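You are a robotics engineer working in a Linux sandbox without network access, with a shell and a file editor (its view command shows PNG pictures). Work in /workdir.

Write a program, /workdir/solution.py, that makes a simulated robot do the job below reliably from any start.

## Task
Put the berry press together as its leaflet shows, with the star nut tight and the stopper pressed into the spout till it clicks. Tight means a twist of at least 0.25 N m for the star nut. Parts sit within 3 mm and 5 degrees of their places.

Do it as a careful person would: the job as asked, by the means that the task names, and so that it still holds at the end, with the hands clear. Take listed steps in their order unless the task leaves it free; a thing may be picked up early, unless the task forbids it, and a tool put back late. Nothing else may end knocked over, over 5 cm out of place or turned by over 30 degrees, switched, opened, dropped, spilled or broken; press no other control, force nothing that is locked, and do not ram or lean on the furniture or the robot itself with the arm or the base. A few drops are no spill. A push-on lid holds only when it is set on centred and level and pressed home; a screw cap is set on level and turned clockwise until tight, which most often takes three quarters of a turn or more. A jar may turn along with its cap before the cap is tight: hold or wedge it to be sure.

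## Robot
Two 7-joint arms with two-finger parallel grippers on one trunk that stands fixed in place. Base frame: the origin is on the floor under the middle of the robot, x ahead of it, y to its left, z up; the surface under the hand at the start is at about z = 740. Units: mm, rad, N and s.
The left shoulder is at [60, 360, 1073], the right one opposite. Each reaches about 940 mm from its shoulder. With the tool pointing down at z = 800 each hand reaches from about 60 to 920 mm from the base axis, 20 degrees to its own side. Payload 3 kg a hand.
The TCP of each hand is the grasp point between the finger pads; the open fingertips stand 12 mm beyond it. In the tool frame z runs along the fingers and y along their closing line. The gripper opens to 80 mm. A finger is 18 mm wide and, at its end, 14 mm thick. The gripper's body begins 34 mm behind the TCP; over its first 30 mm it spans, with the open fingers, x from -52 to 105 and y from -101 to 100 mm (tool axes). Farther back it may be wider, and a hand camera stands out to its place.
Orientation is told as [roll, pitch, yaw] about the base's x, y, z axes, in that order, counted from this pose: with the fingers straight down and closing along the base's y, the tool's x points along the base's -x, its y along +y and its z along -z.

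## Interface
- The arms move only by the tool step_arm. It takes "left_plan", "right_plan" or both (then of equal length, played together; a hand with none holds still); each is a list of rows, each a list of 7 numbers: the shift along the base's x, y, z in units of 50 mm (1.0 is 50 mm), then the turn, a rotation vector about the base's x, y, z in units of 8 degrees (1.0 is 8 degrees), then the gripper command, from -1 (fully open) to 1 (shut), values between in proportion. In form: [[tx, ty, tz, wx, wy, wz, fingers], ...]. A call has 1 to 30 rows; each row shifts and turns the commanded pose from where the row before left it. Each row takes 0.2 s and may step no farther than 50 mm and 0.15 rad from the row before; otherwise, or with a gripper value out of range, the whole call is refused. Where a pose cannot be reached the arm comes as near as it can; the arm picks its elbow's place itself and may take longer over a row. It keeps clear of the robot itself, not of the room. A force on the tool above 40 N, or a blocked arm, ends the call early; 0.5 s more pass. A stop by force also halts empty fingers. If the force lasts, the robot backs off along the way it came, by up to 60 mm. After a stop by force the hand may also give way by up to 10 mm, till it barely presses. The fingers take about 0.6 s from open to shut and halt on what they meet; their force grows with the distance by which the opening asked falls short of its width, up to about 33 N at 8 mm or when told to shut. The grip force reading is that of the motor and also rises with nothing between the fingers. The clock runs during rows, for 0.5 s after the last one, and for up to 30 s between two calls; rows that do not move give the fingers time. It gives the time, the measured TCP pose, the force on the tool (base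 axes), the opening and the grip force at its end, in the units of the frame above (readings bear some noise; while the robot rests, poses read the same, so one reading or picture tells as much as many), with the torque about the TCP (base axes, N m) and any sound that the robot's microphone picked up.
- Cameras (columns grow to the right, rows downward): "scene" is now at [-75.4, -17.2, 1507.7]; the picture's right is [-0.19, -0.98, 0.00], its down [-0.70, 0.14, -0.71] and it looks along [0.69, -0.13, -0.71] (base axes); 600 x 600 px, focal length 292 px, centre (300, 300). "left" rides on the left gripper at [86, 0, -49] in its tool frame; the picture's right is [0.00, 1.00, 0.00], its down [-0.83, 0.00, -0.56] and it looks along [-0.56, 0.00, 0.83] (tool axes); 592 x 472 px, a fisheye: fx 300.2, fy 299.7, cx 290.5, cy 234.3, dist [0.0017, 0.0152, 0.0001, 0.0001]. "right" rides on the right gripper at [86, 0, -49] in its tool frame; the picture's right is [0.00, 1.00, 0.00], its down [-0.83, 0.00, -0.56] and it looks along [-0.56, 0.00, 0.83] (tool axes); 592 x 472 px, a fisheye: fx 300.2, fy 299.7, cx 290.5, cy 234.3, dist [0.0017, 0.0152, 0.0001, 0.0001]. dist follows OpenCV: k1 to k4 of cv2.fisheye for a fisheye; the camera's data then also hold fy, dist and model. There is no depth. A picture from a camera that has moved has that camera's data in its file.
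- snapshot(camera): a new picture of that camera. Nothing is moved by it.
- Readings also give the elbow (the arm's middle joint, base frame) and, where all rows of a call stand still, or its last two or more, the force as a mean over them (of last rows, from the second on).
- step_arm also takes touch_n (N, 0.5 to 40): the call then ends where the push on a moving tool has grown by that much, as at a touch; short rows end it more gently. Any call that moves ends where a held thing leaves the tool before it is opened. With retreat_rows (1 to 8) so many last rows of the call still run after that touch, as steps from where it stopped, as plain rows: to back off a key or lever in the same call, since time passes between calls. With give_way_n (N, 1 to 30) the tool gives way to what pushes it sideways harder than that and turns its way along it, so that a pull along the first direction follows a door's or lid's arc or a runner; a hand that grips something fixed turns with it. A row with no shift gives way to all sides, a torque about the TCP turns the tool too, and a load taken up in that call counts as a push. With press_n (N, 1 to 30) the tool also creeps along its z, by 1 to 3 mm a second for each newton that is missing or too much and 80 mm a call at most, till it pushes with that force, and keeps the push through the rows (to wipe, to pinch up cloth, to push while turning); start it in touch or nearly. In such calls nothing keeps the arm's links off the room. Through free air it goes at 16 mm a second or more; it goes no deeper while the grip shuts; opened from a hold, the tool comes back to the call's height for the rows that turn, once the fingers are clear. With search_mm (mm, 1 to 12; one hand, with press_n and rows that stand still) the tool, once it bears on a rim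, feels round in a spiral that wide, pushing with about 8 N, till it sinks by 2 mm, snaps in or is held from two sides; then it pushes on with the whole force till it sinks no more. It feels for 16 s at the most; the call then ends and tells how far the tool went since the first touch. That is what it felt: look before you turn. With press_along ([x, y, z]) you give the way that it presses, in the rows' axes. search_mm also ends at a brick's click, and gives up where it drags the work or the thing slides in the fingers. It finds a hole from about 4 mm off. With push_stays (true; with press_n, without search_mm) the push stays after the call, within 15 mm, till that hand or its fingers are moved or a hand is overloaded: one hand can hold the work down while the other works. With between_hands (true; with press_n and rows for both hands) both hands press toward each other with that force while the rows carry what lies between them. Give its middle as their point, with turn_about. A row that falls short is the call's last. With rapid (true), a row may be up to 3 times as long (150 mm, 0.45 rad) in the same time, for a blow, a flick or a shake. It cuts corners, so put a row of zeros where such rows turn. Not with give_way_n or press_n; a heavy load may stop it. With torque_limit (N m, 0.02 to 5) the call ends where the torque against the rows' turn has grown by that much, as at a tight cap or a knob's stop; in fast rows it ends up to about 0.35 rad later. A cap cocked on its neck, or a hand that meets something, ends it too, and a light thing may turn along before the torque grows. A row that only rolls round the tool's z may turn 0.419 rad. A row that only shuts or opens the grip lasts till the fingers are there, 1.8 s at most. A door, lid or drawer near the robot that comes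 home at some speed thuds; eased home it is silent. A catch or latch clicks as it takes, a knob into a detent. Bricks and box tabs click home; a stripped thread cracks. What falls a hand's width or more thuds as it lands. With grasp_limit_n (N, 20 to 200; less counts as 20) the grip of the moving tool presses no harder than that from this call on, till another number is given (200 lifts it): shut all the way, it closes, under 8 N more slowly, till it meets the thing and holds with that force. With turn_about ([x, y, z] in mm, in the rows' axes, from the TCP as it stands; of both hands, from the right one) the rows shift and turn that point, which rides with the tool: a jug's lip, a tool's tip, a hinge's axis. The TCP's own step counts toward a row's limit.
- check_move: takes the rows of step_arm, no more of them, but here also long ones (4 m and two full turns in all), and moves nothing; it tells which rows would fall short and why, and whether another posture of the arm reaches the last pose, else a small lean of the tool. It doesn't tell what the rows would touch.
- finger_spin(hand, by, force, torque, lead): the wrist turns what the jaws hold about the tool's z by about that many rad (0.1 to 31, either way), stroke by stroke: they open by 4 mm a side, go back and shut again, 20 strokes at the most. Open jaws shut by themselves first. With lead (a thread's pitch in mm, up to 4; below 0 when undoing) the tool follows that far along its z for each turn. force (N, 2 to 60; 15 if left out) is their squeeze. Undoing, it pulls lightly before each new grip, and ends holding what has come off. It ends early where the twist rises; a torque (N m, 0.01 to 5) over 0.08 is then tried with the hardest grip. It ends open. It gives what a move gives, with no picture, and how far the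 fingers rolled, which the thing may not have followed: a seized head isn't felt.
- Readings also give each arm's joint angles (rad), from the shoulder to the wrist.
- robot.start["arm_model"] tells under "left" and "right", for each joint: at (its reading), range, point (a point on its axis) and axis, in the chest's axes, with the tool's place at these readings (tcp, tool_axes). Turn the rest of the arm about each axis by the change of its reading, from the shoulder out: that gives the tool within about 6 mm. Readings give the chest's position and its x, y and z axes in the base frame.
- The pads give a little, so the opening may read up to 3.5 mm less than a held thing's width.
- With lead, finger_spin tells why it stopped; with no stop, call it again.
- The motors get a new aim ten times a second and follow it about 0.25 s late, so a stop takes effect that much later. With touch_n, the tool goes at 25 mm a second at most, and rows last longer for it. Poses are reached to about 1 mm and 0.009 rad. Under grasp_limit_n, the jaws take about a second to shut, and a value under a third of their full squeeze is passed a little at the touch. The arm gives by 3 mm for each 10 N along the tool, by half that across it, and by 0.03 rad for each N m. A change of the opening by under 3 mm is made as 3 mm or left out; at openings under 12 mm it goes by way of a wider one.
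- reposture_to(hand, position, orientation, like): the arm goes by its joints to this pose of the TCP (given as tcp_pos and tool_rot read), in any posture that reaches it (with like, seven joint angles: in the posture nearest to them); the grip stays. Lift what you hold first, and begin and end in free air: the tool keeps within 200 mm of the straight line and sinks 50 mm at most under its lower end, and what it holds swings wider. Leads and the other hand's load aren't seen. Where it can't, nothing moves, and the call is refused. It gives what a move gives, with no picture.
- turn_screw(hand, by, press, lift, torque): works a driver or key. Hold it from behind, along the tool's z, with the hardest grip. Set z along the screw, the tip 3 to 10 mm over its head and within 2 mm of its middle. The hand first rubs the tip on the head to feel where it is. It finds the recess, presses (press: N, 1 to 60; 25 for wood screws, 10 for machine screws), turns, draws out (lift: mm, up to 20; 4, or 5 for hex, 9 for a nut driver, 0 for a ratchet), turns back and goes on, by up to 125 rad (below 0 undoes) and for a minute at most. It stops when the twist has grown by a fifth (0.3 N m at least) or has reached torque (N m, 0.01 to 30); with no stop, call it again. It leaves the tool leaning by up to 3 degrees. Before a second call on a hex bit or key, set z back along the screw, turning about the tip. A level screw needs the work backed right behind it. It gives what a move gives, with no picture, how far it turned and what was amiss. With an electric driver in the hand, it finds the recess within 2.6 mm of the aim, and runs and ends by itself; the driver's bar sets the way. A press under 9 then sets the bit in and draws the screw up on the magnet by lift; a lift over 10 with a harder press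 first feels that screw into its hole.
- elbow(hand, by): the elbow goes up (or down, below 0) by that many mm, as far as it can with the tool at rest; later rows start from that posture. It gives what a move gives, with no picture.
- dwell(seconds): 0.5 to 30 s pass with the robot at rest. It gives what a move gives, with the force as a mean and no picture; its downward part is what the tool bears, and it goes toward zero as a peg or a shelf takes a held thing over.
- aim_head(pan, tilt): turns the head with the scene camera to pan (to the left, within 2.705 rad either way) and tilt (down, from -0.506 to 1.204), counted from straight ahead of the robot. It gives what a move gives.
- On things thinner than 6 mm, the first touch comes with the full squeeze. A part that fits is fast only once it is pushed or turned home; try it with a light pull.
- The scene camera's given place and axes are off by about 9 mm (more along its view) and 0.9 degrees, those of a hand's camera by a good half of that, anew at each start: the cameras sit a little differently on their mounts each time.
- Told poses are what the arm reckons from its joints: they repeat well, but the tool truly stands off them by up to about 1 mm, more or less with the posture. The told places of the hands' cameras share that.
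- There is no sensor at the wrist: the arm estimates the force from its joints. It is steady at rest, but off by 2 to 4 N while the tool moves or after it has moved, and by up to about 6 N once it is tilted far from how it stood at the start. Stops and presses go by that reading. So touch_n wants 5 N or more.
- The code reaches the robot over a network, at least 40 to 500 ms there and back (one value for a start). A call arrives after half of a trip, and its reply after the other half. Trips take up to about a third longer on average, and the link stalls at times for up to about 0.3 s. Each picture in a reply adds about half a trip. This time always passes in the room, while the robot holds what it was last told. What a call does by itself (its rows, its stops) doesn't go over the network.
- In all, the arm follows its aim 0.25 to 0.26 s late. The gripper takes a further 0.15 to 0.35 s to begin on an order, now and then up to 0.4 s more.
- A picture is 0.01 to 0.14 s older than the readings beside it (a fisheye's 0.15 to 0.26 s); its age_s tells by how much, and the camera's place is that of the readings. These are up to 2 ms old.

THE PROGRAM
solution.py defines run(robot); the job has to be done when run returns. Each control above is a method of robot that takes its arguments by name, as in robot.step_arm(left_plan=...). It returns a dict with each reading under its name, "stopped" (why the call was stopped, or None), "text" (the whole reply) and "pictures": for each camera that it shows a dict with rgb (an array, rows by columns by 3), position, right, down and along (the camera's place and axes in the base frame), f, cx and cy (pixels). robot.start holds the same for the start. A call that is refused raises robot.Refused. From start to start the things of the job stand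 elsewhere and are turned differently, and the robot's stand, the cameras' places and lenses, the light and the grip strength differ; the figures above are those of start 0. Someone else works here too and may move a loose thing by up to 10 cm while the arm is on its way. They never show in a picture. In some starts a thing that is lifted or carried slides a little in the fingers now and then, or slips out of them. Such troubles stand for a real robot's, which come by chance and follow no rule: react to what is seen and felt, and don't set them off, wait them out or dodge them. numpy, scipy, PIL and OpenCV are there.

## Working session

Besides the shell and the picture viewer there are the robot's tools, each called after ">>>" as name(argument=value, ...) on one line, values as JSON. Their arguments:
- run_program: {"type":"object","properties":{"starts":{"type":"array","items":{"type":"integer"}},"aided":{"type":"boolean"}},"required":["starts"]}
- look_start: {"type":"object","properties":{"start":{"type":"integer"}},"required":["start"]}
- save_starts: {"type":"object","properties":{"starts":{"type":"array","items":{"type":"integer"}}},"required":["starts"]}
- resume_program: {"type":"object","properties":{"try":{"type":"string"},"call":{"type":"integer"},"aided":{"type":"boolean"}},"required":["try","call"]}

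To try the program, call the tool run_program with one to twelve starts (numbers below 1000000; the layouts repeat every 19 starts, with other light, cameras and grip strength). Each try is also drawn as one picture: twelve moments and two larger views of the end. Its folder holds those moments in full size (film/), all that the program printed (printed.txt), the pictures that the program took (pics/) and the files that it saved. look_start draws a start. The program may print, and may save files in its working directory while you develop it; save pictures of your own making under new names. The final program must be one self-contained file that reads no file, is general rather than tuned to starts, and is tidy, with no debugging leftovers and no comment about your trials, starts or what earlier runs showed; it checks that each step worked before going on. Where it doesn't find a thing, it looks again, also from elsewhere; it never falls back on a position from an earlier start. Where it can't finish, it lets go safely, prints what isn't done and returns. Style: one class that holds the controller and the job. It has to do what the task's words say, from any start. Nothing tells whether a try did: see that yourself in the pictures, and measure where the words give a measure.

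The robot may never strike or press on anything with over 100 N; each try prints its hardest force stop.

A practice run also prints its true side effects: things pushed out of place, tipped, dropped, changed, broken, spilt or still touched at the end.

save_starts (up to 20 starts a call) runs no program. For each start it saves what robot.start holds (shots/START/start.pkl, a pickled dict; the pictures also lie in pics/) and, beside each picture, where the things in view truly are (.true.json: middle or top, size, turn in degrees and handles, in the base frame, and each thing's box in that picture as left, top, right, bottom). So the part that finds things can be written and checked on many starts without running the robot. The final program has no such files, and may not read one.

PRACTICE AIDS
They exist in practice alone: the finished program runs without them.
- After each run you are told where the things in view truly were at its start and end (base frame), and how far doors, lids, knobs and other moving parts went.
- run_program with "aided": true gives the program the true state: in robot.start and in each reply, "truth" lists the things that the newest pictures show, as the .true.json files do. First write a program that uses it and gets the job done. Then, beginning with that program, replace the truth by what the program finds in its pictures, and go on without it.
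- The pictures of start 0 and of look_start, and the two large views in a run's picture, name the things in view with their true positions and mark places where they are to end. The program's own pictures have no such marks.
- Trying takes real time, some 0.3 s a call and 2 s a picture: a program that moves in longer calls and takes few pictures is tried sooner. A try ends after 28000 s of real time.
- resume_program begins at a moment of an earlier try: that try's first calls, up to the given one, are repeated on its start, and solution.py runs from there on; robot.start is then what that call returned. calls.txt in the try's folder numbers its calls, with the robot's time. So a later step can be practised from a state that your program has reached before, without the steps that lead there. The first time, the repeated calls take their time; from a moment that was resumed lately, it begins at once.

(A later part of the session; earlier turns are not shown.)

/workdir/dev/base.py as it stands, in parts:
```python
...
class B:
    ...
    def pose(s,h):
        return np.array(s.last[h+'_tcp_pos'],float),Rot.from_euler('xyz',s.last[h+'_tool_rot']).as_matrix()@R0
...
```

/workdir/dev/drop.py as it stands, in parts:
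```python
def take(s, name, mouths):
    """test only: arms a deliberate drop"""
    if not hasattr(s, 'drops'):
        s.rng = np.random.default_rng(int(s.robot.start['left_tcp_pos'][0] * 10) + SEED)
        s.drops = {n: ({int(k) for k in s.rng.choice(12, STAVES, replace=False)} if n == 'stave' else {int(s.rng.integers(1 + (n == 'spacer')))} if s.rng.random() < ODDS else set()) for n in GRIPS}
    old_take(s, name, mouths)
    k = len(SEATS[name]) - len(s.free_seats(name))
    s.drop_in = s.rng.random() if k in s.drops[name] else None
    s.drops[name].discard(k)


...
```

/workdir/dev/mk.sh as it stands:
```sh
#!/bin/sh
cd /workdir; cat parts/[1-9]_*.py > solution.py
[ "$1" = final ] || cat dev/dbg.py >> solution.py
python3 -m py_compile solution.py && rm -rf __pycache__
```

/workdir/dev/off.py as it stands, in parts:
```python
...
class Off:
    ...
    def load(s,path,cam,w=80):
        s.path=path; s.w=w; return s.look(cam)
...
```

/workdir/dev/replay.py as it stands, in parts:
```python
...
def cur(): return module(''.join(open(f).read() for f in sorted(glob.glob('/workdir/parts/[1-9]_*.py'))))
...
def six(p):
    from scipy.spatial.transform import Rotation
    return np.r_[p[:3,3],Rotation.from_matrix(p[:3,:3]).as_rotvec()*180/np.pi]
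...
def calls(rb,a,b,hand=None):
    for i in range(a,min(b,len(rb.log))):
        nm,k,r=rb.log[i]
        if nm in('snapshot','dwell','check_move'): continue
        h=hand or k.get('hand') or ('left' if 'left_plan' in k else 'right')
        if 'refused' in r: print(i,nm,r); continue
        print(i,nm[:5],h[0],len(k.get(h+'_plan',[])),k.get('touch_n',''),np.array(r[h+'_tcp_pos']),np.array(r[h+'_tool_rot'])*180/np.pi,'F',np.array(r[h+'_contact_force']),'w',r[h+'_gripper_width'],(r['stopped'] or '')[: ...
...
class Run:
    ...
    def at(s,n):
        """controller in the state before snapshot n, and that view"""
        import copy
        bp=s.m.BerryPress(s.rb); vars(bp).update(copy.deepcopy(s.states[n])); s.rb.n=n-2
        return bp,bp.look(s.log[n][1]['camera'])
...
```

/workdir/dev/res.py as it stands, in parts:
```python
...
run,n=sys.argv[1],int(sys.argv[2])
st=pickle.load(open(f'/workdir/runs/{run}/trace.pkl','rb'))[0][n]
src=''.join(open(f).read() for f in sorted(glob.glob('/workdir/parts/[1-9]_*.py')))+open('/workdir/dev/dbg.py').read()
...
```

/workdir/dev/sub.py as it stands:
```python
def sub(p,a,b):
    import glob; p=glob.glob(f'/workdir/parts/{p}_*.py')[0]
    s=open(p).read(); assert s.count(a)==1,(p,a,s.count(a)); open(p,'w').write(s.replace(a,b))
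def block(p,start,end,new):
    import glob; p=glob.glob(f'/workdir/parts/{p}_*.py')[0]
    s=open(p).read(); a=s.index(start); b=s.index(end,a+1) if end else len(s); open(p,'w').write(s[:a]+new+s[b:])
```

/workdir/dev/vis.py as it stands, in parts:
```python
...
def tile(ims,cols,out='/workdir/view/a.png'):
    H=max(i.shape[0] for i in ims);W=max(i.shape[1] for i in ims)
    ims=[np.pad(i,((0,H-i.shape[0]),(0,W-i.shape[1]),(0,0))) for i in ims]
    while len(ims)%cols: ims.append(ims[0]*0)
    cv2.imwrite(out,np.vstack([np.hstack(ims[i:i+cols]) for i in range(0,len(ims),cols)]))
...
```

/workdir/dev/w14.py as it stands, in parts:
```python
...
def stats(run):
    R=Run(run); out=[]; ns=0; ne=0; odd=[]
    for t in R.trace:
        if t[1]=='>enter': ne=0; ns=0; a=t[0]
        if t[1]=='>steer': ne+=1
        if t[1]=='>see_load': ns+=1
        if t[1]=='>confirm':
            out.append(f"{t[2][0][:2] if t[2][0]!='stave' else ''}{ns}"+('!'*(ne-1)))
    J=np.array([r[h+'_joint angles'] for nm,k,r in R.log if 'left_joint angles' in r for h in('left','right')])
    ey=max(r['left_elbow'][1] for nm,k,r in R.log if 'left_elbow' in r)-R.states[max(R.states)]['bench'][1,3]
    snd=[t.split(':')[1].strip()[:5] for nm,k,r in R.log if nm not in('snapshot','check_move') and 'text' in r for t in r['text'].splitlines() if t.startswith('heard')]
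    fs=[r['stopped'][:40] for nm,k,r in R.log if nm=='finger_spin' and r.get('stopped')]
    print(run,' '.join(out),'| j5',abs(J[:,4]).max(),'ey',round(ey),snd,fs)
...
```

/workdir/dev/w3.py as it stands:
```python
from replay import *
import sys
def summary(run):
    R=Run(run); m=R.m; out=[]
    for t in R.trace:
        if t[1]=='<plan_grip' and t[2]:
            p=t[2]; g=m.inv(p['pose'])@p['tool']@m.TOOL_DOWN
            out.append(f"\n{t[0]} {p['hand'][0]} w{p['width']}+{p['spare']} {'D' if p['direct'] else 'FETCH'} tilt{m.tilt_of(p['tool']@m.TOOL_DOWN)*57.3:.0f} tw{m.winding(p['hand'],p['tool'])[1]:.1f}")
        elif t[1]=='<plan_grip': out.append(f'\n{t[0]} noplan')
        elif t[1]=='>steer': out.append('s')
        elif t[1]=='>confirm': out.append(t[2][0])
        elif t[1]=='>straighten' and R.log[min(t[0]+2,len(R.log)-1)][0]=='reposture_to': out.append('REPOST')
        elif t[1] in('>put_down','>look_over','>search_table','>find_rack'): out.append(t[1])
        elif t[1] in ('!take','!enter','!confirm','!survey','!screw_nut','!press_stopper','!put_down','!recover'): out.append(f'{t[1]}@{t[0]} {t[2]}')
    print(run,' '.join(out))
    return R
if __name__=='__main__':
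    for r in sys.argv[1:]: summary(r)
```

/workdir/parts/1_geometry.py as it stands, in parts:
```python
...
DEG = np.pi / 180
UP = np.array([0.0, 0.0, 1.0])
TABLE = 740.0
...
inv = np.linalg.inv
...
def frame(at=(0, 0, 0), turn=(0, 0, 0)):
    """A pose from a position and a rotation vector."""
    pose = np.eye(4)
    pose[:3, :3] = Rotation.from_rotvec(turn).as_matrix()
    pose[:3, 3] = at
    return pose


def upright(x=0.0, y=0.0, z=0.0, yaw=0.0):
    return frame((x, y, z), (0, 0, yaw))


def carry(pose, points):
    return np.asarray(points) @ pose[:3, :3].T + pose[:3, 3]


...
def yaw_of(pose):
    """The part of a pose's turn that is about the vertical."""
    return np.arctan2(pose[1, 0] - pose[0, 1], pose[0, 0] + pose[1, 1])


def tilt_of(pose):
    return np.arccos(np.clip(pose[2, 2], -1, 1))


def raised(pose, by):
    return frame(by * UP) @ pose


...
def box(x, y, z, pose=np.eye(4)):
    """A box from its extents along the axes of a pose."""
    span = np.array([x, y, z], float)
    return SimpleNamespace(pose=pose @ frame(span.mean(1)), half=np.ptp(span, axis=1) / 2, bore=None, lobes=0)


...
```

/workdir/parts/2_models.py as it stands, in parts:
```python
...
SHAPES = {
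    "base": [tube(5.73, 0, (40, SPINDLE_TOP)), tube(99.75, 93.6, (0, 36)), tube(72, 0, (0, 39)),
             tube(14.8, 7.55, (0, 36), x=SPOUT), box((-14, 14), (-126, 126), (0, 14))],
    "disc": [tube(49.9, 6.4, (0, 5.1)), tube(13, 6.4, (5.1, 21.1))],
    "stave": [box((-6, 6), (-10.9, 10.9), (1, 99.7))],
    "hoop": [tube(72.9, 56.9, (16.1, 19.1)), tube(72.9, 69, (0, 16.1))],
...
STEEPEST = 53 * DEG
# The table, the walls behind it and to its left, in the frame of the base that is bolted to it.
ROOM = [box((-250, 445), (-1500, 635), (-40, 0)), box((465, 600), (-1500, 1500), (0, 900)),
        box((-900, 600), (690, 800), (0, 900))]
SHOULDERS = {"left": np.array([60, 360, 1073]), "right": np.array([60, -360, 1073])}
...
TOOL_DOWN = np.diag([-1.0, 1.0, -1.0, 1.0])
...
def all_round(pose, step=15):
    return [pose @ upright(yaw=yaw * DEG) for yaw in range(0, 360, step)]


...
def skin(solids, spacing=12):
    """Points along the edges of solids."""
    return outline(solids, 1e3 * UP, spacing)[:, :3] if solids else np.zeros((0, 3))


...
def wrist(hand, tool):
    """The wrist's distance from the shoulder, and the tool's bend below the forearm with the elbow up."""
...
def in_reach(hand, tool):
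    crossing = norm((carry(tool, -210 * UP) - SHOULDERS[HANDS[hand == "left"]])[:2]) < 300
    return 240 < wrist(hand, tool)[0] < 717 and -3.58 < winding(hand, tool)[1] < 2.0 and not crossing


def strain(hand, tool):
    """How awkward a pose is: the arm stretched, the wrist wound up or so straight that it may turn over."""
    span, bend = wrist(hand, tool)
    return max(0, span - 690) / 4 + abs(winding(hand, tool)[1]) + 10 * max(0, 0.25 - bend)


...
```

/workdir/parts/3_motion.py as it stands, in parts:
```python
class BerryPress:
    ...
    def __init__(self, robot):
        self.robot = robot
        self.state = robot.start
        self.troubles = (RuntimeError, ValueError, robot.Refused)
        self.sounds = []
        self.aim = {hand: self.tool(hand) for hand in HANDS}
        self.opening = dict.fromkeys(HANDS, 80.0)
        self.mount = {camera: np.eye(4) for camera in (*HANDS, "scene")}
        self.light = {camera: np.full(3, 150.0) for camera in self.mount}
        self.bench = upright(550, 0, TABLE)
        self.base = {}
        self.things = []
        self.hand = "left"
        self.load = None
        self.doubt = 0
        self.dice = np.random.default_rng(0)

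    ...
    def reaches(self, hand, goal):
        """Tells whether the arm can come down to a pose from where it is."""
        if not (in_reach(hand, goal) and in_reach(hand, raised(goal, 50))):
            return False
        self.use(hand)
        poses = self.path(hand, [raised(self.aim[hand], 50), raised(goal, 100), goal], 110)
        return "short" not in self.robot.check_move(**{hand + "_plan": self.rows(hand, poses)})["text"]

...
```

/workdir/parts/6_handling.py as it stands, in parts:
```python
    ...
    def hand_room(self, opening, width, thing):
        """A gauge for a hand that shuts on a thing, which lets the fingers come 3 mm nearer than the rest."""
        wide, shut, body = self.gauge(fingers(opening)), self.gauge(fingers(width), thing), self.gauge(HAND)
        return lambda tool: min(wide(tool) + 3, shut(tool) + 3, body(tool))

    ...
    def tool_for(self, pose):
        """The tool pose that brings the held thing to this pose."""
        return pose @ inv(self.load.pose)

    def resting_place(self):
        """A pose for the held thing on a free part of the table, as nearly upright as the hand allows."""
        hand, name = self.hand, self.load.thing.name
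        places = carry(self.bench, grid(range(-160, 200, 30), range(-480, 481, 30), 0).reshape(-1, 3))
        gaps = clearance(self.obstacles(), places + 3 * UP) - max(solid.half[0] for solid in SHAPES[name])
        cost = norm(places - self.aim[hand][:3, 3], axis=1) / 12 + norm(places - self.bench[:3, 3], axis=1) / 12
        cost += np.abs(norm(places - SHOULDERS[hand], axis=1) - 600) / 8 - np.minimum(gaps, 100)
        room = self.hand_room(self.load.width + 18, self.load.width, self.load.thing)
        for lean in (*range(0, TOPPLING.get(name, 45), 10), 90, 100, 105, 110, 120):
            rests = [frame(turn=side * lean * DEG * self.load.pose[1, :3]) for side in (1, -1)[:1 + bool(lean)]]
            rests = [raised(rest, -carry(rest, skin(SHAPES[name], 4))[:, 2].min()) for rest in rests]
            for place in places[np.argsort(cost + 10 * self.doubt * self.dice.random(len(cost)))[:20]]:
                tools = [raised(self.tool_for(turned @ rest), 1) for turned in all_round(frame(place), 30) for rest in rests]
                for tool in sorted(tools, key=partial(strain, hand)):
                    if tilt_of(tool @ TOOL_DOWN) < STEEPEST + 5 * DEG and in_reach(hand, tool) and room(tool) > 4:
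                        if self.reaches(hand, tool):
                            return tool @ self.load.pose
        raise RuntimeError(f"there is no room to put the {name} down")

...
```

```bash
cd /workdir/dev && dev=1; sh mk.sh; cat dbg.py; python3 - <<'E'
from replay import *
R=Run('032_start11')
for i in range(205,260):
    nm,k,r=R.log[i]
    if nm in('snapshot','dwell','check_move'): continue
    if 'refused' in r: print(i,nm,r); continue
    h='left'
    print(i,nm[:5],list(k)[0][:5],len(k.get(h+'_plan',[])),np.array(r[h+'_tcp_pos']).round(),(np.array(r[h+'_tool_rot'])*180/np.pi).round(),np.array(r[h+'_joint angles']),np.array(r[h+'_elbow']).round(),(r['stopped'] or '')[:70])
E
```

```text
class Logged:
    def __init__(s, robot):
        s.r = robot; s.start = robot.start; s.Refused = robot.Refused; s.log = [('start', {}, {k: v for k, v in robot.start.items() if k != 'pictures'})]
    def __getattr__(s, name):
        def call(**kw):
            try: r = getattr(s.r, name)(**kw)
            except s.Refused as e:
                s.log.append((name, kw, {'refused': str(e)})); raise
            q = {k: v for k, v in r.items() if k != 'pictures'}
            if name == 'snapshot': q['pictures'] = {c: {k: v for k, v in p.items() if k != 'rgb'} for c, p in r['pictures'].items()}
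            s.log.append((name, kw, q)); return r
        return call


class Traced(BerryPress):
    def __init__(s, robot):
        s.states = {}; s.trace = []
        super().__init__(robot)
    def now(s): return getattr(s.robot, 'n', None) if 'n' in vars(s.robot) else len(s.robot.log) - 1
    def look(s, camera):
        import copy
        state = copy.deepcopy({k: v for k, v in vars(s).items() if k not in ('robot', 'states', 'trace', 'state', 'views', 'troubles')})
        view = super().look(camera)
        s.states[s.now()] = state
        return view
    def likeness(s, views, solids, pose, shifts=np.zeros((1, 3)), others=()):
        r = super().likeness(views, solids, pose, shifts, others)
        if len(shifts) == 1: s.trace.append((s.now(), 'like', [n for n, v in SHAPES.items() if v is solids], float(r[0]), pose))
        return r


def traced(name):
    def method(s, *a, **k):
        simple = lambda x: x if isinstance(x, (str, int, float, bool, np.bool_, type(None))) else getattr(x, 'name', None)
        s.trace.append((s.now(), '>' + name, [simple(x) for x in a]))
        try: r = getattr(BerryPress, name)(s, *a, **k)
        except RuntimeError as e:
            s.trace.append((s.now(), '!' + name, str(e))); raise
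        s.trace.append((s.now(), '<' + name, dict(vars(r), thing=None) if name == 'plan_grip' and r else simple(r), s.load and s.load.pose.copy())); return r
    setattr(Traced, name, method)


for _name in vars(BerryPress):
    if _name[0] != '_' and _name not in 'look likeness tool width send follow play path move feel grip obstacles open_pixels table_colour eye project marks scan match fit tint spots add named loose tool_for check_load rows solids moving gauge whim tint_from_above evidence free_seats undone hand_room weigh_grip camera_out whole_table'.split(): traced(_name)


def run(robot):
    import pickle
    robot = Logged(robot); job = Traced(robot)
    try: job.assemble()
    finally:
        pickle.dump(robot.log, open('log.pkl', 'wb')); pickle.dump((job.states, job.trace), open('trace.pkl', 'wb'))
206 step_ left_ 8 [667.  59. 792.] [-2. 30. -2.] [0.29 1.12 0.2  1.   0.04 1.5  0.37] [ 362.  254. 1138.] 
209 step_ left_ 3 [660.  58. 777.] [-2. 30. -2.] [0.29 1.12 0.2  1.04 0.04 1.46 0.38] [ 362.  254. 1138.] 
210 step_ left_ 11 [648.  59. 756.] [-2. 30. -2.] [0.29 1.11 0.2  1.13 0.04 1.39 0.37] [ 361.  254. 1142.] 
211 step_ left_ 1 [648.  59. 756.] [-2. 30. -2.] [0.29 1.11 0.2  1.13 0.04 1.39 0.37] [ 361.  254. 1142.] 
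215 step_ left_ 30 [513. 371. 931.] [   1.   30. -180.] [-0.11 -0.06 -0.08  2.81 -0.69 -0.15 -2.62] [ 121.  374. 1393.] 
216 step_ left_ 5 [513. 371. 780.] [   0.   29. -180.] [-0.04  0.51  0.    2.72 -0.04 -0.59 -3.15] [ 287.  370. 1308.] 
219 step_ left_ 4 [514. 371. 768.] [  -0.   28. -180.] [-0.03  0.55  0.01  2.69  0.01 -0.59 -3.16] [ 295.  366. 1300.] 
220 step_ left_ 8 [514. 372. 760.] [  -0.   28. -180.] [-0.03  0.57  0.    2.68 -0.   -0.59 -3.16] [ 301.  366. 1294.] 
221 step_ left_ 1 [514. 371. 759.] [  -0.   28. -180.] [-0.02  0.58  0.    2.68 -0.   -0.59 -3.16] [ 302.  366. 1293.] 
222 step_ left_ 5 [494. 370. 793.] [  -0.   29. -180.] [-0.02  0.45  0.    2.79  0.   -0.59 -3.16] [ 270.  365. 1323.] 
224 step_ left_ 30 [497. 346. 998.] [  1.  29. 180.] [ 0.55 -0.41 -0.67  2.81 -0.81  0.22 -2.54] [  30.  438. 1389.] stopped in row 8 (left hand): the arm was blocked (forearm on somethin
225 step_ left_ 2 [ 498.  346. 1017.] [  1.  29. 180.] [ 0.56 -0.48 -0.66  2.8  -0.78  0.3  -2.57] [  13.  449. 1384.] stopped in row 2 (left hand): the arm was blocked (forearm on somethin
227 step_ left_ 2 [ 498.  344. 1020.] [  1.  29. 180.] [ 0.5  -0.47 -0.59  2.8  -0.7   0.29 -2.62] [  11.  439. 1386.] stopped in row 2 (left hand): the arm was blocked (forearm on somethin
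228 step_ left_ 2 [ 498.  343. 1048.] [  1.  29. 180.] [ 0.48 -0.53 -0.52  2.78 -0.6   0.39 -2.69] [  -9.  442. 1381.] stopped in row 2 (left hand): the arm was blocked (forearm on somethin
230 step_ left_ 26 [445. 342. 960.] [-0. 25. -0.] [ 0.   -0.07  0.03  2.41  0.02  1.24  0.03] [ 121.  357. 1394.] 
234 step_ left_ 6 [556. 454. 959.] [-0. 25. -0.] [-0.1   0.25 -0.07  1.99 -0.06  1.33 -0.14] [ 218.  381. 1358.] 
238 step_ left_ 6 [665. 343. 960.] [-0. 25. -0.] [0.01 0.56 0.01 1.52 0.01 1.5  0.02] [ 297.  356. 1298.] 
242 step_ left_ 6 [555. 234. 959.] [ 0. 25.  0.] [0.13 0.27 0.1  1.97 0.07 1.33 0.19] [ 220.  332. 1356.] 
246 step_ left_ 5 [554. 344. 959.] [ 0. 25.  0.] [0.02 0.23 0.01 2.02 0.01 1.32 0.02] [ 212.  356. 1362.] 
250 step_ left_ 7 [527. 201. 888.] [ -0.  -0. -10.] [ 0.18  0.15  0.15  2.42 -0.03  0.56  0.17] [ 184.  326. 1373.] 
253 step_ left_ 3 [526. 202. 872.] [ -0.  -0. -10.] [ 0.18  0.18  0.14  2.43 -0.04  0.52  0.18] [ 194.  324. 1369.] 
254 step_ left_ 10 [526. 201. 848.] [ -0.  -0. -10.] [ 0.19  0.25  0.13  2.43 -0.06  0.47  0.19] [ 212.  320. 1360.] 
255 step_ left_ 1 [526. 201. 848.] [ -0.  -0. -10.] [ 0.19  0.25  0.13  2.43 -0.06  0.47  0.19] [ 211.  320. 1360.] 
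259 step_ left_ 17 [ 506. -142.  894.] [-0. -0. 30.] [ 0.63  0.58  0.25  1.72 -0.19  0.85  1.48] [ 243.  202. 1292.] 
```

```bash
cd /workdir && head -c 2500 runs/032_start11/printed.txt; ls runs/032_start11 | head; ls runs/032_start11/film
```

```text
Trouble: test drop of the disc at [ 476. -236.  816.].
Trouble: test drop of the stave at [557.   3. 809.].
Trouble: the left arm did not get to its aim: stopped in row 8 (left hand): the arm was blocked (forearm on something outside); the commanded pose is now the measured one.
Trouble: the left arm did not get to its aim: stopped in row 2 (left hand): the arm was blocked (forearm on something outside); the commanded pose is now the measured one.
Trouble: the left arm did not get to its aim: stopped in row 28 (left hand): the arm was blocked (forearm on something outside); the commanded pose is now the measured one.
the left arm did not get to its aim: stopped in row 2 (left hand): the arm was blocked (forearm on something outside); the commanded pose is now the measured one
Trouble: the left arm did not get to its aim: stopped in row 11 (left hand): the arm was blocked; the commanded pose is now the measured one.
Trouble: the left arm did not get to its aim: stopped in row 7 (left hand): the arm was blocked; the commanded pose is now the measured one.
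the left arm did not get to its aim: stopped in row 2 (left hand): the arm was blocked; the commanded pose is now the measured one
Trouble: the left arm did not get to its aim: stopped in row 5 (left hand): the arm was blocked (forearm on something outside); the commanded pose is now the measured one.
the left arm did not get to its aim: stopped in row 2 (left hand): the arm was blocked (forearm on something outside); the commanded pose is now the measured one
Trouble: the left arm did not get to its aim: stopped in row 6 (left hand): the arm was blocked; the commanded pose is now the measured one.
the left arm did not get to its aim: stopped in row 3 (left hand): the arm was blocked; the commanded pose is now the measured one
Trouble: the left arm did not get to its aim: stopped in row 26 (left hand): the arm was blocked; the commanded pose is now the measured one.
Trouble: the left arm did not get to its aim: stopped in row 13 (left hand): the arm was blocked; the commanded pose is now the measured one.
Trouble: the left arm did not get to its aim: stopped in row 2 (left hand): the arm was blocked; the commanded pose is now the measured one.
Trouble: test drop of the hoop at [ 563. -119.  943.].
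Trouble: the hoop is not where it was.
Trouble: test drop of the plunger at [ 461. -346.  819.].
Trouble: test drop of the spacer at [ 561. -112.  946.].
Trouble: no hand can get at the spacer.
Trouble: no hand cacalls.txt
film
film.png
log.pkl
pics
printed.txt
solution.py
trace.pkl
00_0s.png
01_73s.png
02_137s.png
03_318s.png
04_632s.png
05_873s.png
06_1212s.png
07_1529s.png
08_2087s.png
09_2853s.png
10_3163s.png
11_3649s.png
```

```bash
cd /workdir/dev && python3 - <<'E'
from replay import *
import glob
print({h:[j['range'] for j in pickle.load(open('/workdir/runs/032_start11/log.pkl','rb'))[0][2]['arm_model'][h]['joints']] if 'joints' in pickle.load(open('/workdir/runs/032_start11/log.pkl','rb'))[0][2]['arm_model'][h] else pickle.load(open('/workdir/runs/032_start11/log.pkl','rb'))[0][2]['arm_model'][h] for h in ['left']})
m=cur()
from scipy.spatial.transform import Rotation
for d in sorted(glob.glob('/workdir/runs/0[23]*/log.pkl')):
    log=pickle.load(open(d,'rb'))
    for i,(nm,k,r) in enumerate(log):
        if 'blocked' in str(r.get('stopped')):
            h='left' if 'left' in r['stopped'] else 'right'
            tool=m.frame(r[h+'_tcp_pos'],Rotation.from_euler('xyz',r[h+'_tool_rot']).as_rotvec())@m.TOOL_DOWN
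            print(d.split('/')[-2],i,h[0],np.array(r[h+'_tcp_pos']).round(),(np.array(r[h+'_tool_rot'])*180/np.pi).round(),np.array(r[h+'_joint angles']),np.array(r[h+'_elbow']).round(),np.array(m.wrist(h,tool)),'out' in r['stopped'])
E
```

```text
{'left': {'at': [0.21171, -0.27751, 0.14748, 2.30645, 0.04451, 1.11038, 0.33336], 'range': [[-2.86234, 2.86234], [-1.72788, 1.72788], [-2.86234, 2.86234], [0.10472, 3.03687], [-2.86234, 2.86234], [-0.57596, 3.12414], [-3.64774, 2.07694]], 'point': [[60.0, 360.0, 0.0], [60.0, 360.0, 0.0], [-24.6, 378.2, 303.9], [49.6, 349.8, 326.3], [408.0, 221.7, 229.4], [408.0, 221.7, 229.4], [491.1, 192.9, 122.4]], 'axis': [[0.0, 0.0, -1.0], [0.2102, 0.9777, 0.0], [0.2678, -0.0576, -0.9617], [0.346, 0.9374, 0.0402], [-0.8464, 0.2934, 0.4445], [0.3277, 0.9448, 0.0004], [0.0001, -0.0004, 1.0]], 'slides': [False, False, False, False, False, False, False], 'tcp': [491.1, 193.0, 22.4], 'tool_axes': [[-1.0, 0.0004, 0.0001], [0.0004, 1.0, 0.0004], [-0.0001, 0.0004, -1.0]]}}
021_start13 329 l [ 382.  371. 1123.] [ -1.  -0. -17.] [-2.34  0.99  2.5   2.58 -0.52  1.45  0.18] [ -62.  558. 1303.] [349.58   1.29] False
021_start14 429 l [ 406.  360. 1124.] [0. 3. 0.] [ 0.94 -0.9  -0.72  2.49 -0.53  1.48  0.52] [ -20.  560. 1318.] [378.12   1.32] False
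021_start14 430 l [ 402.  365. 1127.] [0. 3. 0.] [ 0.86 -0.87 -0.67  2.5  -0.49  1.46  0.47] [ -32.  546. 1325.] [377.01   1.33] False
021_start14 431 l [ 374.  403. 1130.] [-0.  0.  0.] [ 0.75 -1.02 -0.65  2.57 -0.54  1.51  0.41] [ -78.  558. 1294.] [353.19   1.33] False
023_start0 32 l [338. 323. 943.] [0. 0. 0.] [ 0.55 -0.74 -0.56  3.03 -0.5   0.83  0.48] [ -54.  482. 1353.] [208.27   0.77] True
032_start11 224 l [497. 346. 998.] [  1.  29. 180.] [ 0.55 -0.41 -0.67  2.81 -0.81  0.22 -2.54] [  30.  438. 1389.] [267.67   0.14] True
032_start11 225 l [ 498.  346. 1017.] [  1.  29. 180.] [ 0.56 -0.48 -0.66  2.8  -0.78  0.3  -2.57] [  13.  449. 1384.] [273.38   0.21] True
032_start11 227 l [ 498.  344. 1020.] [  1.  29. 180.] [ 0.5  -0.47 -0.59  2.8  -0.7   0.29 -2.62] [  11.  439. 1386.] [274.32   0.22] True
032_start11 228 l [ 498.  343. 1048.] [  1.  29. 180.] [ 0.48 -0.53 -0.52  2.78 -0.6   0.39 -2.69] [  -9.  442. 1381.] [285.31   0.33] True
032_start11 289 l [564. 376. 901.] [  -0.  -33. -119.] [-0.74  0.38  0.59  2.11  0.26  1.09 -2.4 ] [ 224.  447. 1342.] [491.22   1.12] True
032_start11 292 l [564. 375. 903.] [  -1.  -33. -121.] [-0.73  0.38  0.59  2.1   0.25  1.12 -2.41] [ 226.  448. 1340.] [495.7    1.15] True
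032_start11 293 l [564. 376. 897.] [  -0.  -33. -121.] [-0.62  0.37  0.47  2.1   0.29  1.11 -2.44] [ 230.  435. 1341.] [494.57   1.13] True
032_start11 317 l [570. 384. 798.] [-0. 30. 59.] [-0.5   0.56  0.34  2.09  0.27  0.89  0.65] [ 279.  447. 1299.] [497.05   0.89] False
032_start11 374 l [558. 371. 871.] [   0.  -39. -125.] [-0.59  0.46  0.43  2.04  0.32  1.18 -2.53] [ 253.  447. 1322.] [507.79   1.2 ] False
032_start11 377 l [559. 371. 872.] [   0.  -39. -126.] [-0.58  0.47  0.43  2.03  0.3   1.2  -2.54] [ 255.  448. 1320.] [512.02   1.23] False
032_start11 378 l [560. 372. 866.] [   0.  -39. -126.] [-0.48  0.46  0.32  2.03  0.35  1.2  -2.57] [ 260.  435. 1320.] [512.13   1.21] False
032_start11 412 l [560. 372. 901.] [   0.  -35. -115.] [-0.76  0.36  0.6   2.15  0.34  1.07 -2.38] [ 220.  447. 1344.] [481.47   1.09] True
032_start11 415 l [561. 372. 903.] [   0.  -35. -116.] [-0.76  0.37  0.6   2.13  0.33  1.09 -2.39] [ 221.  448. 1343.] [485.02   1.11] True
032_start11 416 l [561. 371. 899.] [   1.  -34. -117.] [-0.75  0.37  0.6   2.13  0.32  1.07 -2.39] [ 222.  448. 1342.] [483.81   1.09] True
032_start11 418 l [561. 371. 899.] [   1.  -35. -117.] [-0.65  0.35  0.49  2.13  0.37  1.09 -2.43] [ 225.  436. 1345.] [484.77   1.1 ] True
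032_start11 473 l [555. 368. 872.] [   1.  -32. -111.] [-0.66  0.35  0.51  2.22  0.4   0.93 -2.38] [ 225.  437. 1344.] [460.49   0.92] False
032_start11 476 l [556. 369. 872.] [   1.  -35. -120.] [-0.66  0.42  0.51  2.13  0.33  1.06 -2.46] [ 238.  447. 1333.] [484.98   1.07] False
032_start11 477 l [557. 370. 865.] [   1.  -35. -120.] [-0.55  0.41  0.4   2.13  0.37  1.05 -2.5 ] [ 244.  436. 1332.] [485.74   1.05] True
032_start11 501 l [542. 355. 822.] [ 1. 50. 57.] [-0.45  0.6   0.26  1.98  0.46  1.28  0.51] [ 290.  447. 1288.] [520.42   1.29] False
032_start11 565 l [ 582.  382. 1157.] [   0.  -46. -128.] [-0.43  0.27  0.21  1.54  0.46  1.95 -2.4 ] [ 215.  412. 1356.] [617.1   2. ] False
032_start11 568 l [ 582.  382. 1186.] [   0.  -45. -127.] [-0.43  0.26  0.21  1.48  0.48  2.   -2.35] [ 212.  412. 1357.] [626.88   2.05] False
```

```bash
cd /workdir/dev && python3 - <<'E'
from replay import *
import glob
for run in ['032_start11','021_start13','021_start14','023_start0']:
    try:
        st,tr=pickle.load(open(f'/workdir/runs/{run}/trace.pkl','rb')); print(run,st[max(st)]['bench'][:3,3])
    except Exception as e: print(run,e)
# max elbow y relative to base, all runs
for d in sorted(glob.glob('/workdir/runs/0[23][1268]*/log.pkl')):
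    log=pickle.load(open(d,'rb'))
    try: st,tr=pickle.load(open(d.replace('log','trace'),'rb'))
    except: continue
    b=st[max(st)]['bench'][1,3]
    ys=[(r['left_elbow'][1]-b,i) for i,(nm,k,r) in enumerate(log) if 'left_elbow' in r]
    print(d.split('/')[-2][:12],round(b),round(max(ys)[0]),max(ys)[1],end=' | ')
ims=[cv2.imread(f'/workdir/shots/{s}/pics/000_scene.png') for s in (11,13)]
ims.append(cv2.resize(cv2.imread('/workdir/runs/032_start11/film/04_632s.png'),None,fx=.8,fy=.8))
tile(ims,3)
E
```

```text
032_start11 [ 560.13 -110.06  740.  ]
021_start13 [460.05  -8.34 740.  ]
021_start14 [560.27 -11.26 740.  ]
023_start0 max() iterable argument is empty
021_start12 91 321 313 | 021_start13 -8 566 329 | 021_start14 -11 571 429 | 021_start15 -10 437 70 | 022_start0 -59 492 252 | 026_start1 139 284 538 | 026_start10 140 260 36 | 026_start11 -110 485 482 | 026_start2 90 296 457 | 026_start3 140 429 575 | 026_start4 -12 403 428 | 026_start6 41 456 564 | 026_start7 39 343 458 | 026_start8 41 342 491 | 026_start9 -10 409 567 | 028_start11 -110 481 4 | 028_start12 90 412 1047 | 028_start13 -11 383 628 | 028_start14 -11 452 387 | 028_start15 -8 428 278 | 028_start16 -9 440 730 | 028_start17 89 348 395 | 028_start18 140 353 1141 | 031_start19 -62 433 8 | 031_start24 39 346 511 | 031_start30 -110 483 629 | 031_start31 91 438 585 | 031_start32 -11 383 9 | 031_start33 -12 403 552 | 031_start34 -10 409 601 | 031_start35 -9 440 510 | 031_start36 91 339 554 | 031_start37 139 285 502 | 032_start1 139 524 155 | 032_start11 -110 559 225 | 032_start14 -11 414 351 | 032_start17 89 379 116 | 032_start3 140 259 397 | 032_start5 40 326 211 | 032_start7 40 358 286 | 032_start9 -11 401 708 | 
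```

View /workdir/view/a.png

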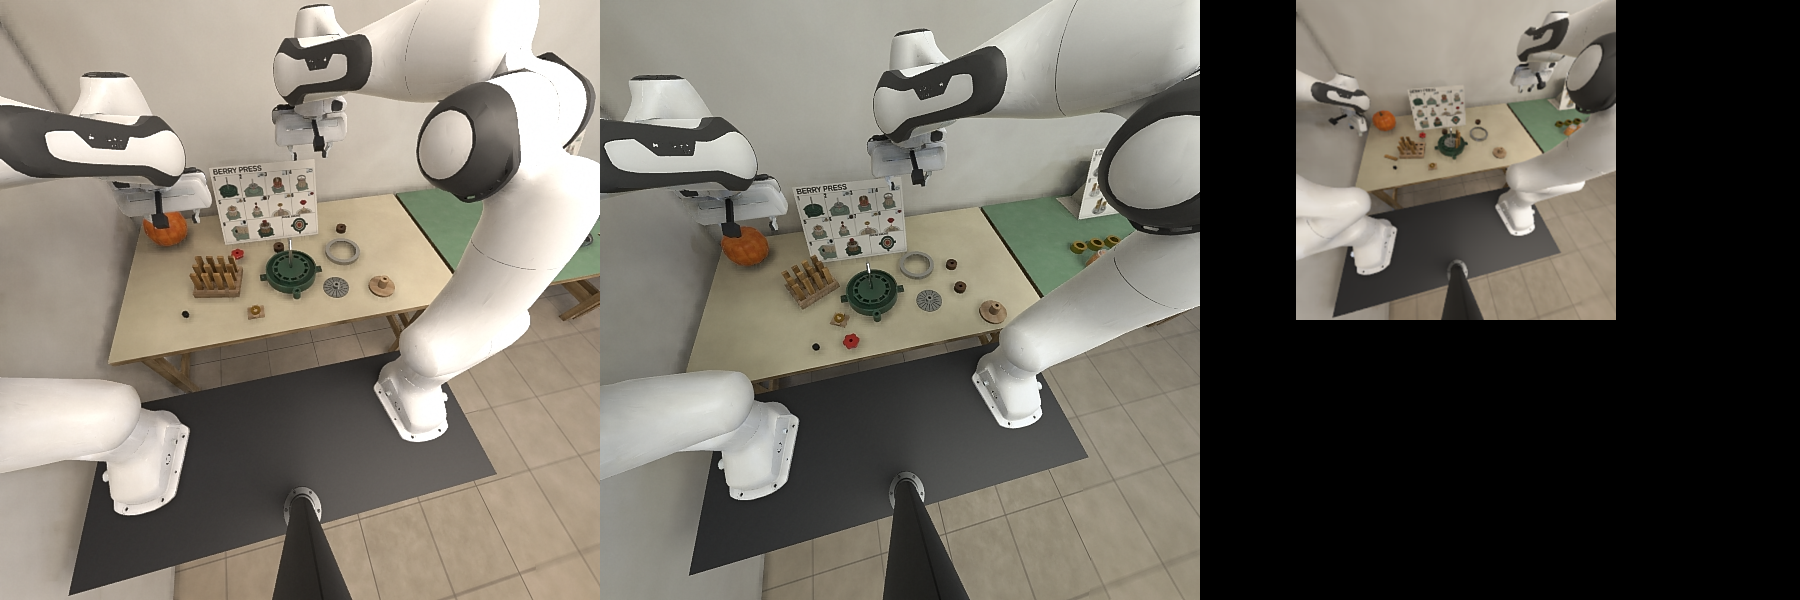

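```bash
cd /workdir/dev && python3 - <<'E'
from replay import *
R=Run('032_start11'); m=R.m
for t in R.trace:
    if 196<=t[0]<=226 and t[1]!='like' and t[1].strip('<>') not in('use','park','rest','straighten'): print(t[0],t[1],{k:(six(np.diag([-1.,1,-1,1])@v) if isinstance(v,np.ndarray) else v) for k,v in t[2].items()} if isinstance(t[2],dict) else t[2])
for i in range(211,216): print(i,R.log[i][0],R.log[i][2].get('text','')[:300] if R.log[i][0]=='check_move' else '')
bp,v=R.at(213); nx=R.states[218]; bp.load=nx['load']; print(six(bp.load.pose))
p=bp.resting_place if 0 else None
print([(t.name,t.pose[:3,3].round()) for t in bp.things if t.seat is None and t.slot is None])
E
```

```text
196 >reaches ['left', None]
196 <reaches False
196 >reaches ['left', None]
197 <reaches True
197 >travel ['left', None]
198 <travel None
200 >reaches ['left', None]
201 <reaches True
201 >travel ['left', None]
202 <travel None
204 <views_round None
204 >see_rack [None, None]
204 <see_rack True
204 >find_tumbled [None, 'stave', None]
204 >guesses [None, 'stave', None, None]
204 <guesses None
204 <find_tumbled None
204 <look_over None
204 <recover None
204 >set_stave []
204 >take ['stave', None]
204 >plan_grip ['stave', None]
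204 >reaches ['left', None]
205 <reaches True
205 <plan_grip {'cost': np.float64(29.95617344346318), 'hand': 'left', 'tool': array([-648.66,   57.93, -756.99,    1.37,   29.57,    1.88]), 'thing': None, 'pose': array([-581.25,   59.35, -746.06, -127.56,   -3.58,  126.6 ]), 'width': 22, 'spare': 18, 'direct': False}
205 >approach [None]
205 >travel ['left', None]
206 <travel None
208 >refine [None, 'stave', None, 0.8]
208 <refine None
208 <approach True
208 >grasp [None]
213 <grasp None
213 >put_down []
213 >resting_place []
213 >reaches ['left', None]
214 <reaches True
214 <resting_place None
214 >travel ['left', None]
216 <travel None
218 >see_load [None]
218 <see_load None
220 >release []
220 >let_go []
220 <let_go stave
221 <release stave
222 <put_down None
222 >plan_grip ['stave', None]
222 >reaches ['left', None]
223 <reaches True
223 <plan_grip {'cost': np.float64(-3.1744070299459892), 'hand': 'left', 'tool': array([-579.42,  369.89, -756.25,    0.29,   40.  ,   -0.37]), 'thing': None, 'pose': array([-480.64,  369.12, -747.03, -126.99,    0.32,  126.99]), 'width': 22, 'spare': 18, 'direct': False}
223 >approach [None]
223 >travel ['left', None]
224 !travel the left arm did not get to its aim: stopped in row 8 (left hand): the arm was blocked (forearm on something outside); the commanded pose is now the measured one
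224 !approach the left arm did not get to its aim: stopped in row 8 (left hand): the arm was blocked (forearm on something outside); the commanded pose is now the measured one
224 !take the left arm did not get to its aim: stopped in row 8 (left hand): the arm was blocked (forearm on something outside); the commanded pose is now the measured one
224 !set_stave the left arm did not get to its aim: stopped in row 8 (left hand): the arm was blocked (forearm on something outside); the commanded pose is now the measured one
224 >empty_hand []
225 <empty_hand None
225 >recover [None]
225 >look_over [None]
225 >views_round [None]
225 >reaches ['left', None]
226 <reaches True
226 >travel ['left', None]
211 step_arm 
212 dwell 
213 snapshot 
214 check_move every row is in reach
215 step_arm 
[  52.39    0.3    44.72 -155.88    0.03   89.35]
[('leaflet', array([777., -66., 740.])), ('pumpkin', array([841., 363., 740.])), ('rack', array([567., 173., 740.])), ('stave', array([582.,  59., 746.])), ('hoop', array([ 633., -348.,  740.])), ('plunger', array([ 421., -441.,  740.])), ('nut', array([698.,  93., 740.])), ('spacer', array([ 776., -387.,  740.])), ('spacer', array([709., -84., 740.])), ('washer', array([404.,  49., 755.])), ('stopper', array([437., 291., 740.])), ('block', array([404.,  50., 740.]))]
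```

```bash
cd /workdir/dev && python3 - <<'E'
from replay import *
R=Run('032_start11'); m=R.m
bp,v=R.at(213); nx=R.states[218]; bp.load=nx['load']; bp.things=nx['things']
print(bp.doubt)
room=bp.hand_room(bp.load.width+18,bp.load.width,bp.load.thing)
hand='left';name='stave'
place=np.array([460.,370,740])
for lean in (0,90):
  rests=[m.frame(turn=side*lean*m.DEG*bp.load.pose[1,:3]) for side in (1,-1)[:1+bool(lean)]]
  rests=[m.raised(r,-m.carry(r,m.skin(m.SHAPES[name],4))[:,2].min()) for r in rests]
  tools=[m.raised(bp.tool_for(t@r),1) for t in m.all_round(m.frame(place),30) for r in rests]
  for t in sorted(tools,key=lambda t:m.strain(hand,t)):
    if m.tilt_of(t@m.TOOL_DOWN)<1.2: print(lean,t[:3,3].round(),round(np.degrees(m.yaw_of(t@m.TOOL_DOWN))),round(np.degrees(m.tilt_of(t@m.TOOL_DOWN))),round(m.strain(hand,t),1),m.in_reach(hand,t),round(room(t),2))
E
```

```text
1
0 [461. 358. 808.] 90 60 2.0 True -4.36
0 [459. 382. 808.] -90 60 2.0 True -53.92
0 [465. 381. 808.] -120 60 2.4 True -39.67
0 [470. 377. 808.] -150 60 2.8 True -4.36
0 [472. 371. 808.] 180 60 3.2 True -4.36
0 [471. 365. 808.] 150 60 3.5 True -4.36
0 [467. 360. 808.] 120 60 3.9 False -22.31
0 [453. 380. 808.] -60 60 5.5 True -37.52
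0 [455. 359. 808.] 60 60 6.5 True -4.36
0 [448. 369. 808.] 0 60 12.3 True -4.36
0 [449. 375. 808.] -30 60 14.9 True -4.36
0 [450. 363. 808.] 30 60 15.1 True -4.36
90 [528. 370. 759.] 0 30 0.0 True 7.09
90 [519. 404. 759.] 30 30 0.4 True 7.09
90 [519. 336. 759.] -30 30 0.4 True -17.68
90 [494. 429. 759.] 60 30 0.7 True -15.78
90 [494. 311. 759.] -60 30 0.8 True -20.09
90 [460. 438. 759.] 90 30 1.1 True -41.54
90 [460. 302. 759.] -90 30 1.2 True -17.72
90 [426. 429. 759.] 120 30 5.0 True -16.29
90 [426. 311. 759.] -120 30 5.8 True -3.93
90 [401. 404. 759.] 150 30 11.6 False 7.09
90 [401. 336. 759.] -150 30 12.3 False 7.09
90 [392. 370. 759.] -180 30 15.8 False 7.09
```

```bash
cd /workdir/dev && python3 - <<'E'
from replay import *
import glob
m=cur()
from scipy.spatial.transform import Rotation
for d in sorted(glob.glob('/workdir/runs/0[23][1268]*/log.pkl')):
    if '021' in d or '022' in d: continue
    log=pickle.load(open(d,'rb'))
    try: st,tr=pickle.load(open(d.replace('log','trace'),'rb'))
    except: continue
    b=st[max(st)]['bench'][1,3]
    rows=[]
    for i,(nm,k,r) in enumerate(log):
        if nm=='step_arm' and 'left_tcp_pos' in r:
            h='left' if 'left_plan' in k else 'right'
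            tool=m.frame(r[h+'_tcp_pos'],Rotation.from_euler('xyz',r[h+'_tool_rot']).as_rotvec())@m.TOOL_DOWN
            rows.append((i,m.carry(tool,-210*m.UP)[1]-b,*m.wrist(h,tool),m.strain(h,tool),r[h+'_joint angles'][3],abs(r[h+'_joint angles'][2])))
    a=np.array(rows)
    f=lambda c,fn:'%7.2f@%-4d'%(a[fn(a[:,c]),c],a[fn(a[:,c]),0])
    print('%-12s'%d.split('/')[-2][:12],'%5d'%round(b),'wy',f(1,np.argmax),'span',f(2,np.argmin),'bend',f(3,np.argmin),'strain',f(4,np.argmax),'j4',f(5,np.argmax),'j3',f(6,np.argmax))
E
```

```text
026_start1     139 wy  422.03@532  span  332.91@578  bend   -0.21@577  strain    6.75@31   j4    2.65@578  j3    0.93@559 
026_start10    140 wy  421.40@29   span  248.05@476  bend   -0.13@528  strain    3.88@527  j4    2.92@476  j3    0.78@562 
026_start11   -110 wy  530.80@3    span  236.06@541  bend   -0.52@545  strain    7.78@545  j4    2.82@414  j3    0.77@182 
026_start2      90 wy  420.56@369  span  259.14@505  bend   -0.33@520  strain    5.98@520  j4    2.85@459  j3    1.06@537 
026_start3     140 wy  421.38@597  span  249.91@572  bend   -0.39@570  strain    6.45@570  j4    2.91@538  j3    2.40@570 
026_start4     -12 wy  432.10@3    span  242.06@528  bend   -0.26@532  strain    6.27@532  j4    2.76@528  j3    1.89@561 
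026_start6      41 wy  454.34@495  span  246.60@470  bend   -0.47@531  strain    7.34@531  j4    2.93@470  j3    1.05@564 
026_start7      39 wy  421.36@362  span  259.77@396  bend   -0.30@536  strain    5.87@536  j4    2.89@394  j3    1.10@555 
026_start8      41 wy  420.98@28   span  254.55@401  bend   -0.47@548  strain    7.21@548  j4    2.91@401  j3    1.07@141 
026_start9     -10 wy  430.48@3    span  244.16@521  bend   -0.09@534  strain    4.25@526  j4    2.92@522  j3    1.24@522 
028_start11   -110 wy  530.53@3    span  290.47@381  bend    0.01@496  strain    3.63@496  j4    2.80@381  j3    1.36@356 
028_start12     90 wy  421.90@1237 span  245.93@817  bend   -0.19@305  strain    6.39@305  j4    2.93@817  j3    2.22@1271
028_start13    -11 wy  431.64@3    span  256.53@593  bend    0.02@499  strain    3.41@257  j4    2.89@588  j3    2.20@607 
028_start14    -11 wy  430.98@3    span  304.31@417  bend   -0.30@1035 strain    7.45@1035 j4    2.75@417  j3    2.00@1049
028_start15     -8 wy  497.83@141  span  273.88@256  bend   -0.27@446  strain    6.93@446  j4    2.85@256  j3    2.35@406 
028_start16     -9 wy  447.61@690  span  260.15@436  bend    0.06@414  strain    3.52@414  j4    2.84@276  j3    1.38@272 
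028_start17     89 wy  451.18@957  span  293.67@509  bend    0.10@898  strain    3.20@898  j4    2.79@509  j3    2.17@1002
028_start18    140 wy  560.31@1141 span  378.24@534  bend    0.30@301  strain    8.15@646  j4    2.52@534  j3    1.68@304 
031_start19    -62 wy  482.06@3    span  278.20@474  bend    0.05@479  strain    3.45@156  j4    2.83@474  j3    0.90@158 
031_start24     39 wy  422.22@383  span  251.00@514  bend    0.00@519  strain    5.71@385  j4    2.92@497  j3    1.01@228 
031_start30   -110 wy  530.93@639  span  251.05@744  bend   -0.02@748  strain    3.53@400  j4    2.91@744  j3    2.22@538 
031_start31     91 wy  435.16@506  span  244.76@369  bend    0.07@460  strain    3.13@206  j4    2.94@369  j3    2.16@565 
031_start32    -11 wy  432.25@3    span  256.29@522  bend    0.02@420  strain    3.41@170  j4    2.89@522  j3    2.20@545 
031_start33    -12 wy  482.37@513  span  309.45@398  bend    0.16@492  strain    3.53@153  j4    2.74@398  j3    0.98@159 
031_start34    -10 wy  430.07@3    span  310.01@49   bend    0.10@53   strain    5.61@383  j4    2.73@49   j3    1.03@216 
031_start35     -9 wy  446.79@480  span  306.06@407  bend    0.10@411  strain    3.53@155  j4    2.75@407  j3    0.98@202 
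031_start36     91 wy  450.85@553  span  293.57@409  bend   -0.04@791  strain    4.19@791  j4    2.79@409  j3    0.94@789 
031_start37    139 wy  422.51@567  span  331.75@531  bend    0.08@440  strain    8.26@445  j4    2.60@531  j3    0.81@208 
032_start1     139 wy  563.20@730  span  293.28@161  bend   -0.79@155  strain   13.99@155  j4    2.76@151  j3    2.10@156 
032_start11   -110 wy  611.85@569  span  267.67@224  bend   -0.59@221  strain   11.53@221  j4    2.82@884  j3    1.26@807 
032_start14    -11 wy  559.39@898  span  256.09@687  bend   -0.55@1022 strain    8.51@1022 j4    2.90@687  j3    2.22@178 
032_start17     89 wy  551.72@287  span  294.48@791  bend    0.13@993  strain    4.71@368  j4    2.78@791  j3    2.33@993 
032_start3     140 wy  420.74@664  span  250.76@728  bend   -0.06@322  strain    5.34@423  j4    2.92@728  j3    2.31@766 
032_start5      40 wy  419.79@29   span  281.41@191  bend    0.27@55   strain    1.90@36   j4    2.80@149  j3    0.73@60  
032_start7      40 wy  422.74@308  span  249.56@1016 bend    0.03@906  strain    7.35@272  j4    2.91@1016 j3    2.48@1008
032_start9     -11 wy  430.82@3    span  271.81@711  bend    0.11@52   strain    8.71@268  j4    2.78@702  j3    1.10@711 
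```

```bash
cd /workdir/dev && python3 - <<'E'
from sub import *
sub(2,"box((-900, 600), (690, 800), (0, 900))]","box((-900, 600), (WALL, 800), (0, 900))]")
sub(2,"ROOM = [","WALL = 645\nROOM = [")
sub(3,"self.bench = upright(550, 0, TABLE)","self.bench = upright(550, -50, TABLE)")
sub(3,'''        """Tells whether the arm can come down to a pose from where it is."""
        if not (in_reach(hand, goal) and in_reach(hand, raised(goal, 50))):
''','''        """Tells whether the arm can come down to a pose from where it is, with its elbow off the wall."""
        by_wall = carry(inv(self.bench) @ goal, -210 * UP)[1] > WALL - 150
        if by_wall or not (in_reach(hand, goal) and in_reach(hand, raised(goal, 50))):
''')
sub(6,"range(-480, 481, 30)","range(-480, 361, 30)")
sub(6,'''                    if tilt_of(tool @ TOOL_DOWN) < STEEPEST + 5 * DEG and in_reach(hand, tool) and room(tool) > 4:
                        if self.reaches(hand, tool):
                            return tool @ self.load.pose
''','''                    easy = tilt_of(tool @ TOOL_DOWN) < STEEPEST + 5 * DEG and strain(hand, tool) < 5 + self.doubt
                    if easy and in_reach(hand, tool) and room(tool) > 4 and self.reaches(hand, tool):
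                        return tool @ self.load.pose
''')
E
cat ../runs/032_start14/printed.txt | cut -c1-150 | head -60; python3 w3.py 032_start14 | cut -c1-200 | head -50
```

```text
Trouble: test drop of the stave at [564.  80. 809.].
Trouble: the fingers missed the stave.
Trouble: the stave slipped out of the fingers.
Trouble: test drop of the hoop at [560. -10. 873.].
Trouble: the hoop does not sit in its place.
Trouble: the plunger is not where it was.
Trouble: test drop of the plunger at [561. -11. 946.].
Trouble: the plunger does not sit in its place.
Trouble: no hand can get at the plunger.
Trouble: the plunger is not where it was.
Trouble: the plunger slipped out of the fingers.
Trouble: no hand can get at the plunger.
Trouble: no hand can get at the plunger.
Not done: plunger, spacer, washer, nut, stopper.
032_start14 >find_rack 
46 r w26+18 D tilt0 tw0.0 s disc 
69 l w22+4.5 D tilt0 tw-0.3 s stave 
92 l w22+4.5 D tilt0 tw-0.3 !enter@102 test drop of the stave at [564.  80. 809.] >look_over 
123 noplan 
125 r w22+10 D tilt10 tw-1.6 s stave 
156 l w22+18 FETCH tilt15 tw0.9 >put_down 
173 l w22+18 FETCH tilt30 tw1.5 
177 l w22+18 FETCH tilt31 tw1.5 REPOST !take@187 the fingers missed the stave >look_over REPOST 
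211 l w22+4.5 D tilt0 tw-0.4 !enter@221 the stave slipped out of the fingers >look_over 
243 l w22+4.5 D tilt0 tw-0.4 s stave 
265 l w12+18 FETCH tilt29 tw1.2 REPOST >put_down 
287 r w22+18 D tilt0 tw-0.5 s stave 
309 l w12+18 FETCH tilt0 tw1.1 >put_down 
327 r w22+18 D tilt0 tw0.1 s stave 
349 l w22+18 FETCH tilt40 tw0.8 >put_down 
367 l w22+18 D tilt0 tw-1.5 s stave 
388 l w22+4.5 D tilt0 tw-0.4 s stave 
418 l w22+4.5 D tilt0 tw-0.4 s stave 
442 l w22+4.5 D tilt0 tw-0.5 s stave 
463 l w22+18 D tilt0 tw-0.5 s stave 
484 l w22+18 D tilt0 tw-0.5 s stave 
508 l w22+18 D tilt0 tw-0.6 s stave 
530 r w16+18 D tilt50 tw0.5 !enter@540 test drop of the hoop at [560. -10. 873.] >look_over 
563 l w16+18 D tilt50 tw0.9 s hoop !confirm@591 the hoop does not sit in its place >look_over 
614 r w16+18 FETCH tilt25 tw0.3 >put_down 
631 r w16+18 D tilt50 tw-1.4 s hoop 
661 r w34+18 D tilt0 tw0.2 !take@664 the plunger is not where it was >look_over 
686 r w34+18 D tilt0 tw-0.5 !enter@696 test drop of the plunger at [561. -11. 946.] >look_over >search_table >look_over 
752 r w34+18 D tilt0 tw0.7 s plunger !confirm@775 the plunger does not sit in its place >look_over >search_table >look_over >look_over >look_over >look_over >look_over >look_over >look_over 
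951 noplan !take@951 no hand can get at the plunger >look_over >search_table >look_over 
990 l w34+18 D tilt35 tw-1.9 !take@993 the plunger is not where it was >look_over 
1016 r w34+18 FETCH tilt48 tw-0.5 !take@1025 the plunger slipped out of the fingers >look_over REPOST 
1048 noplan !take@1048 no hand can get at the plunger >look_over >search_table >look_over 
1103 noplan !take@1103 no hand can get at the plunger
```

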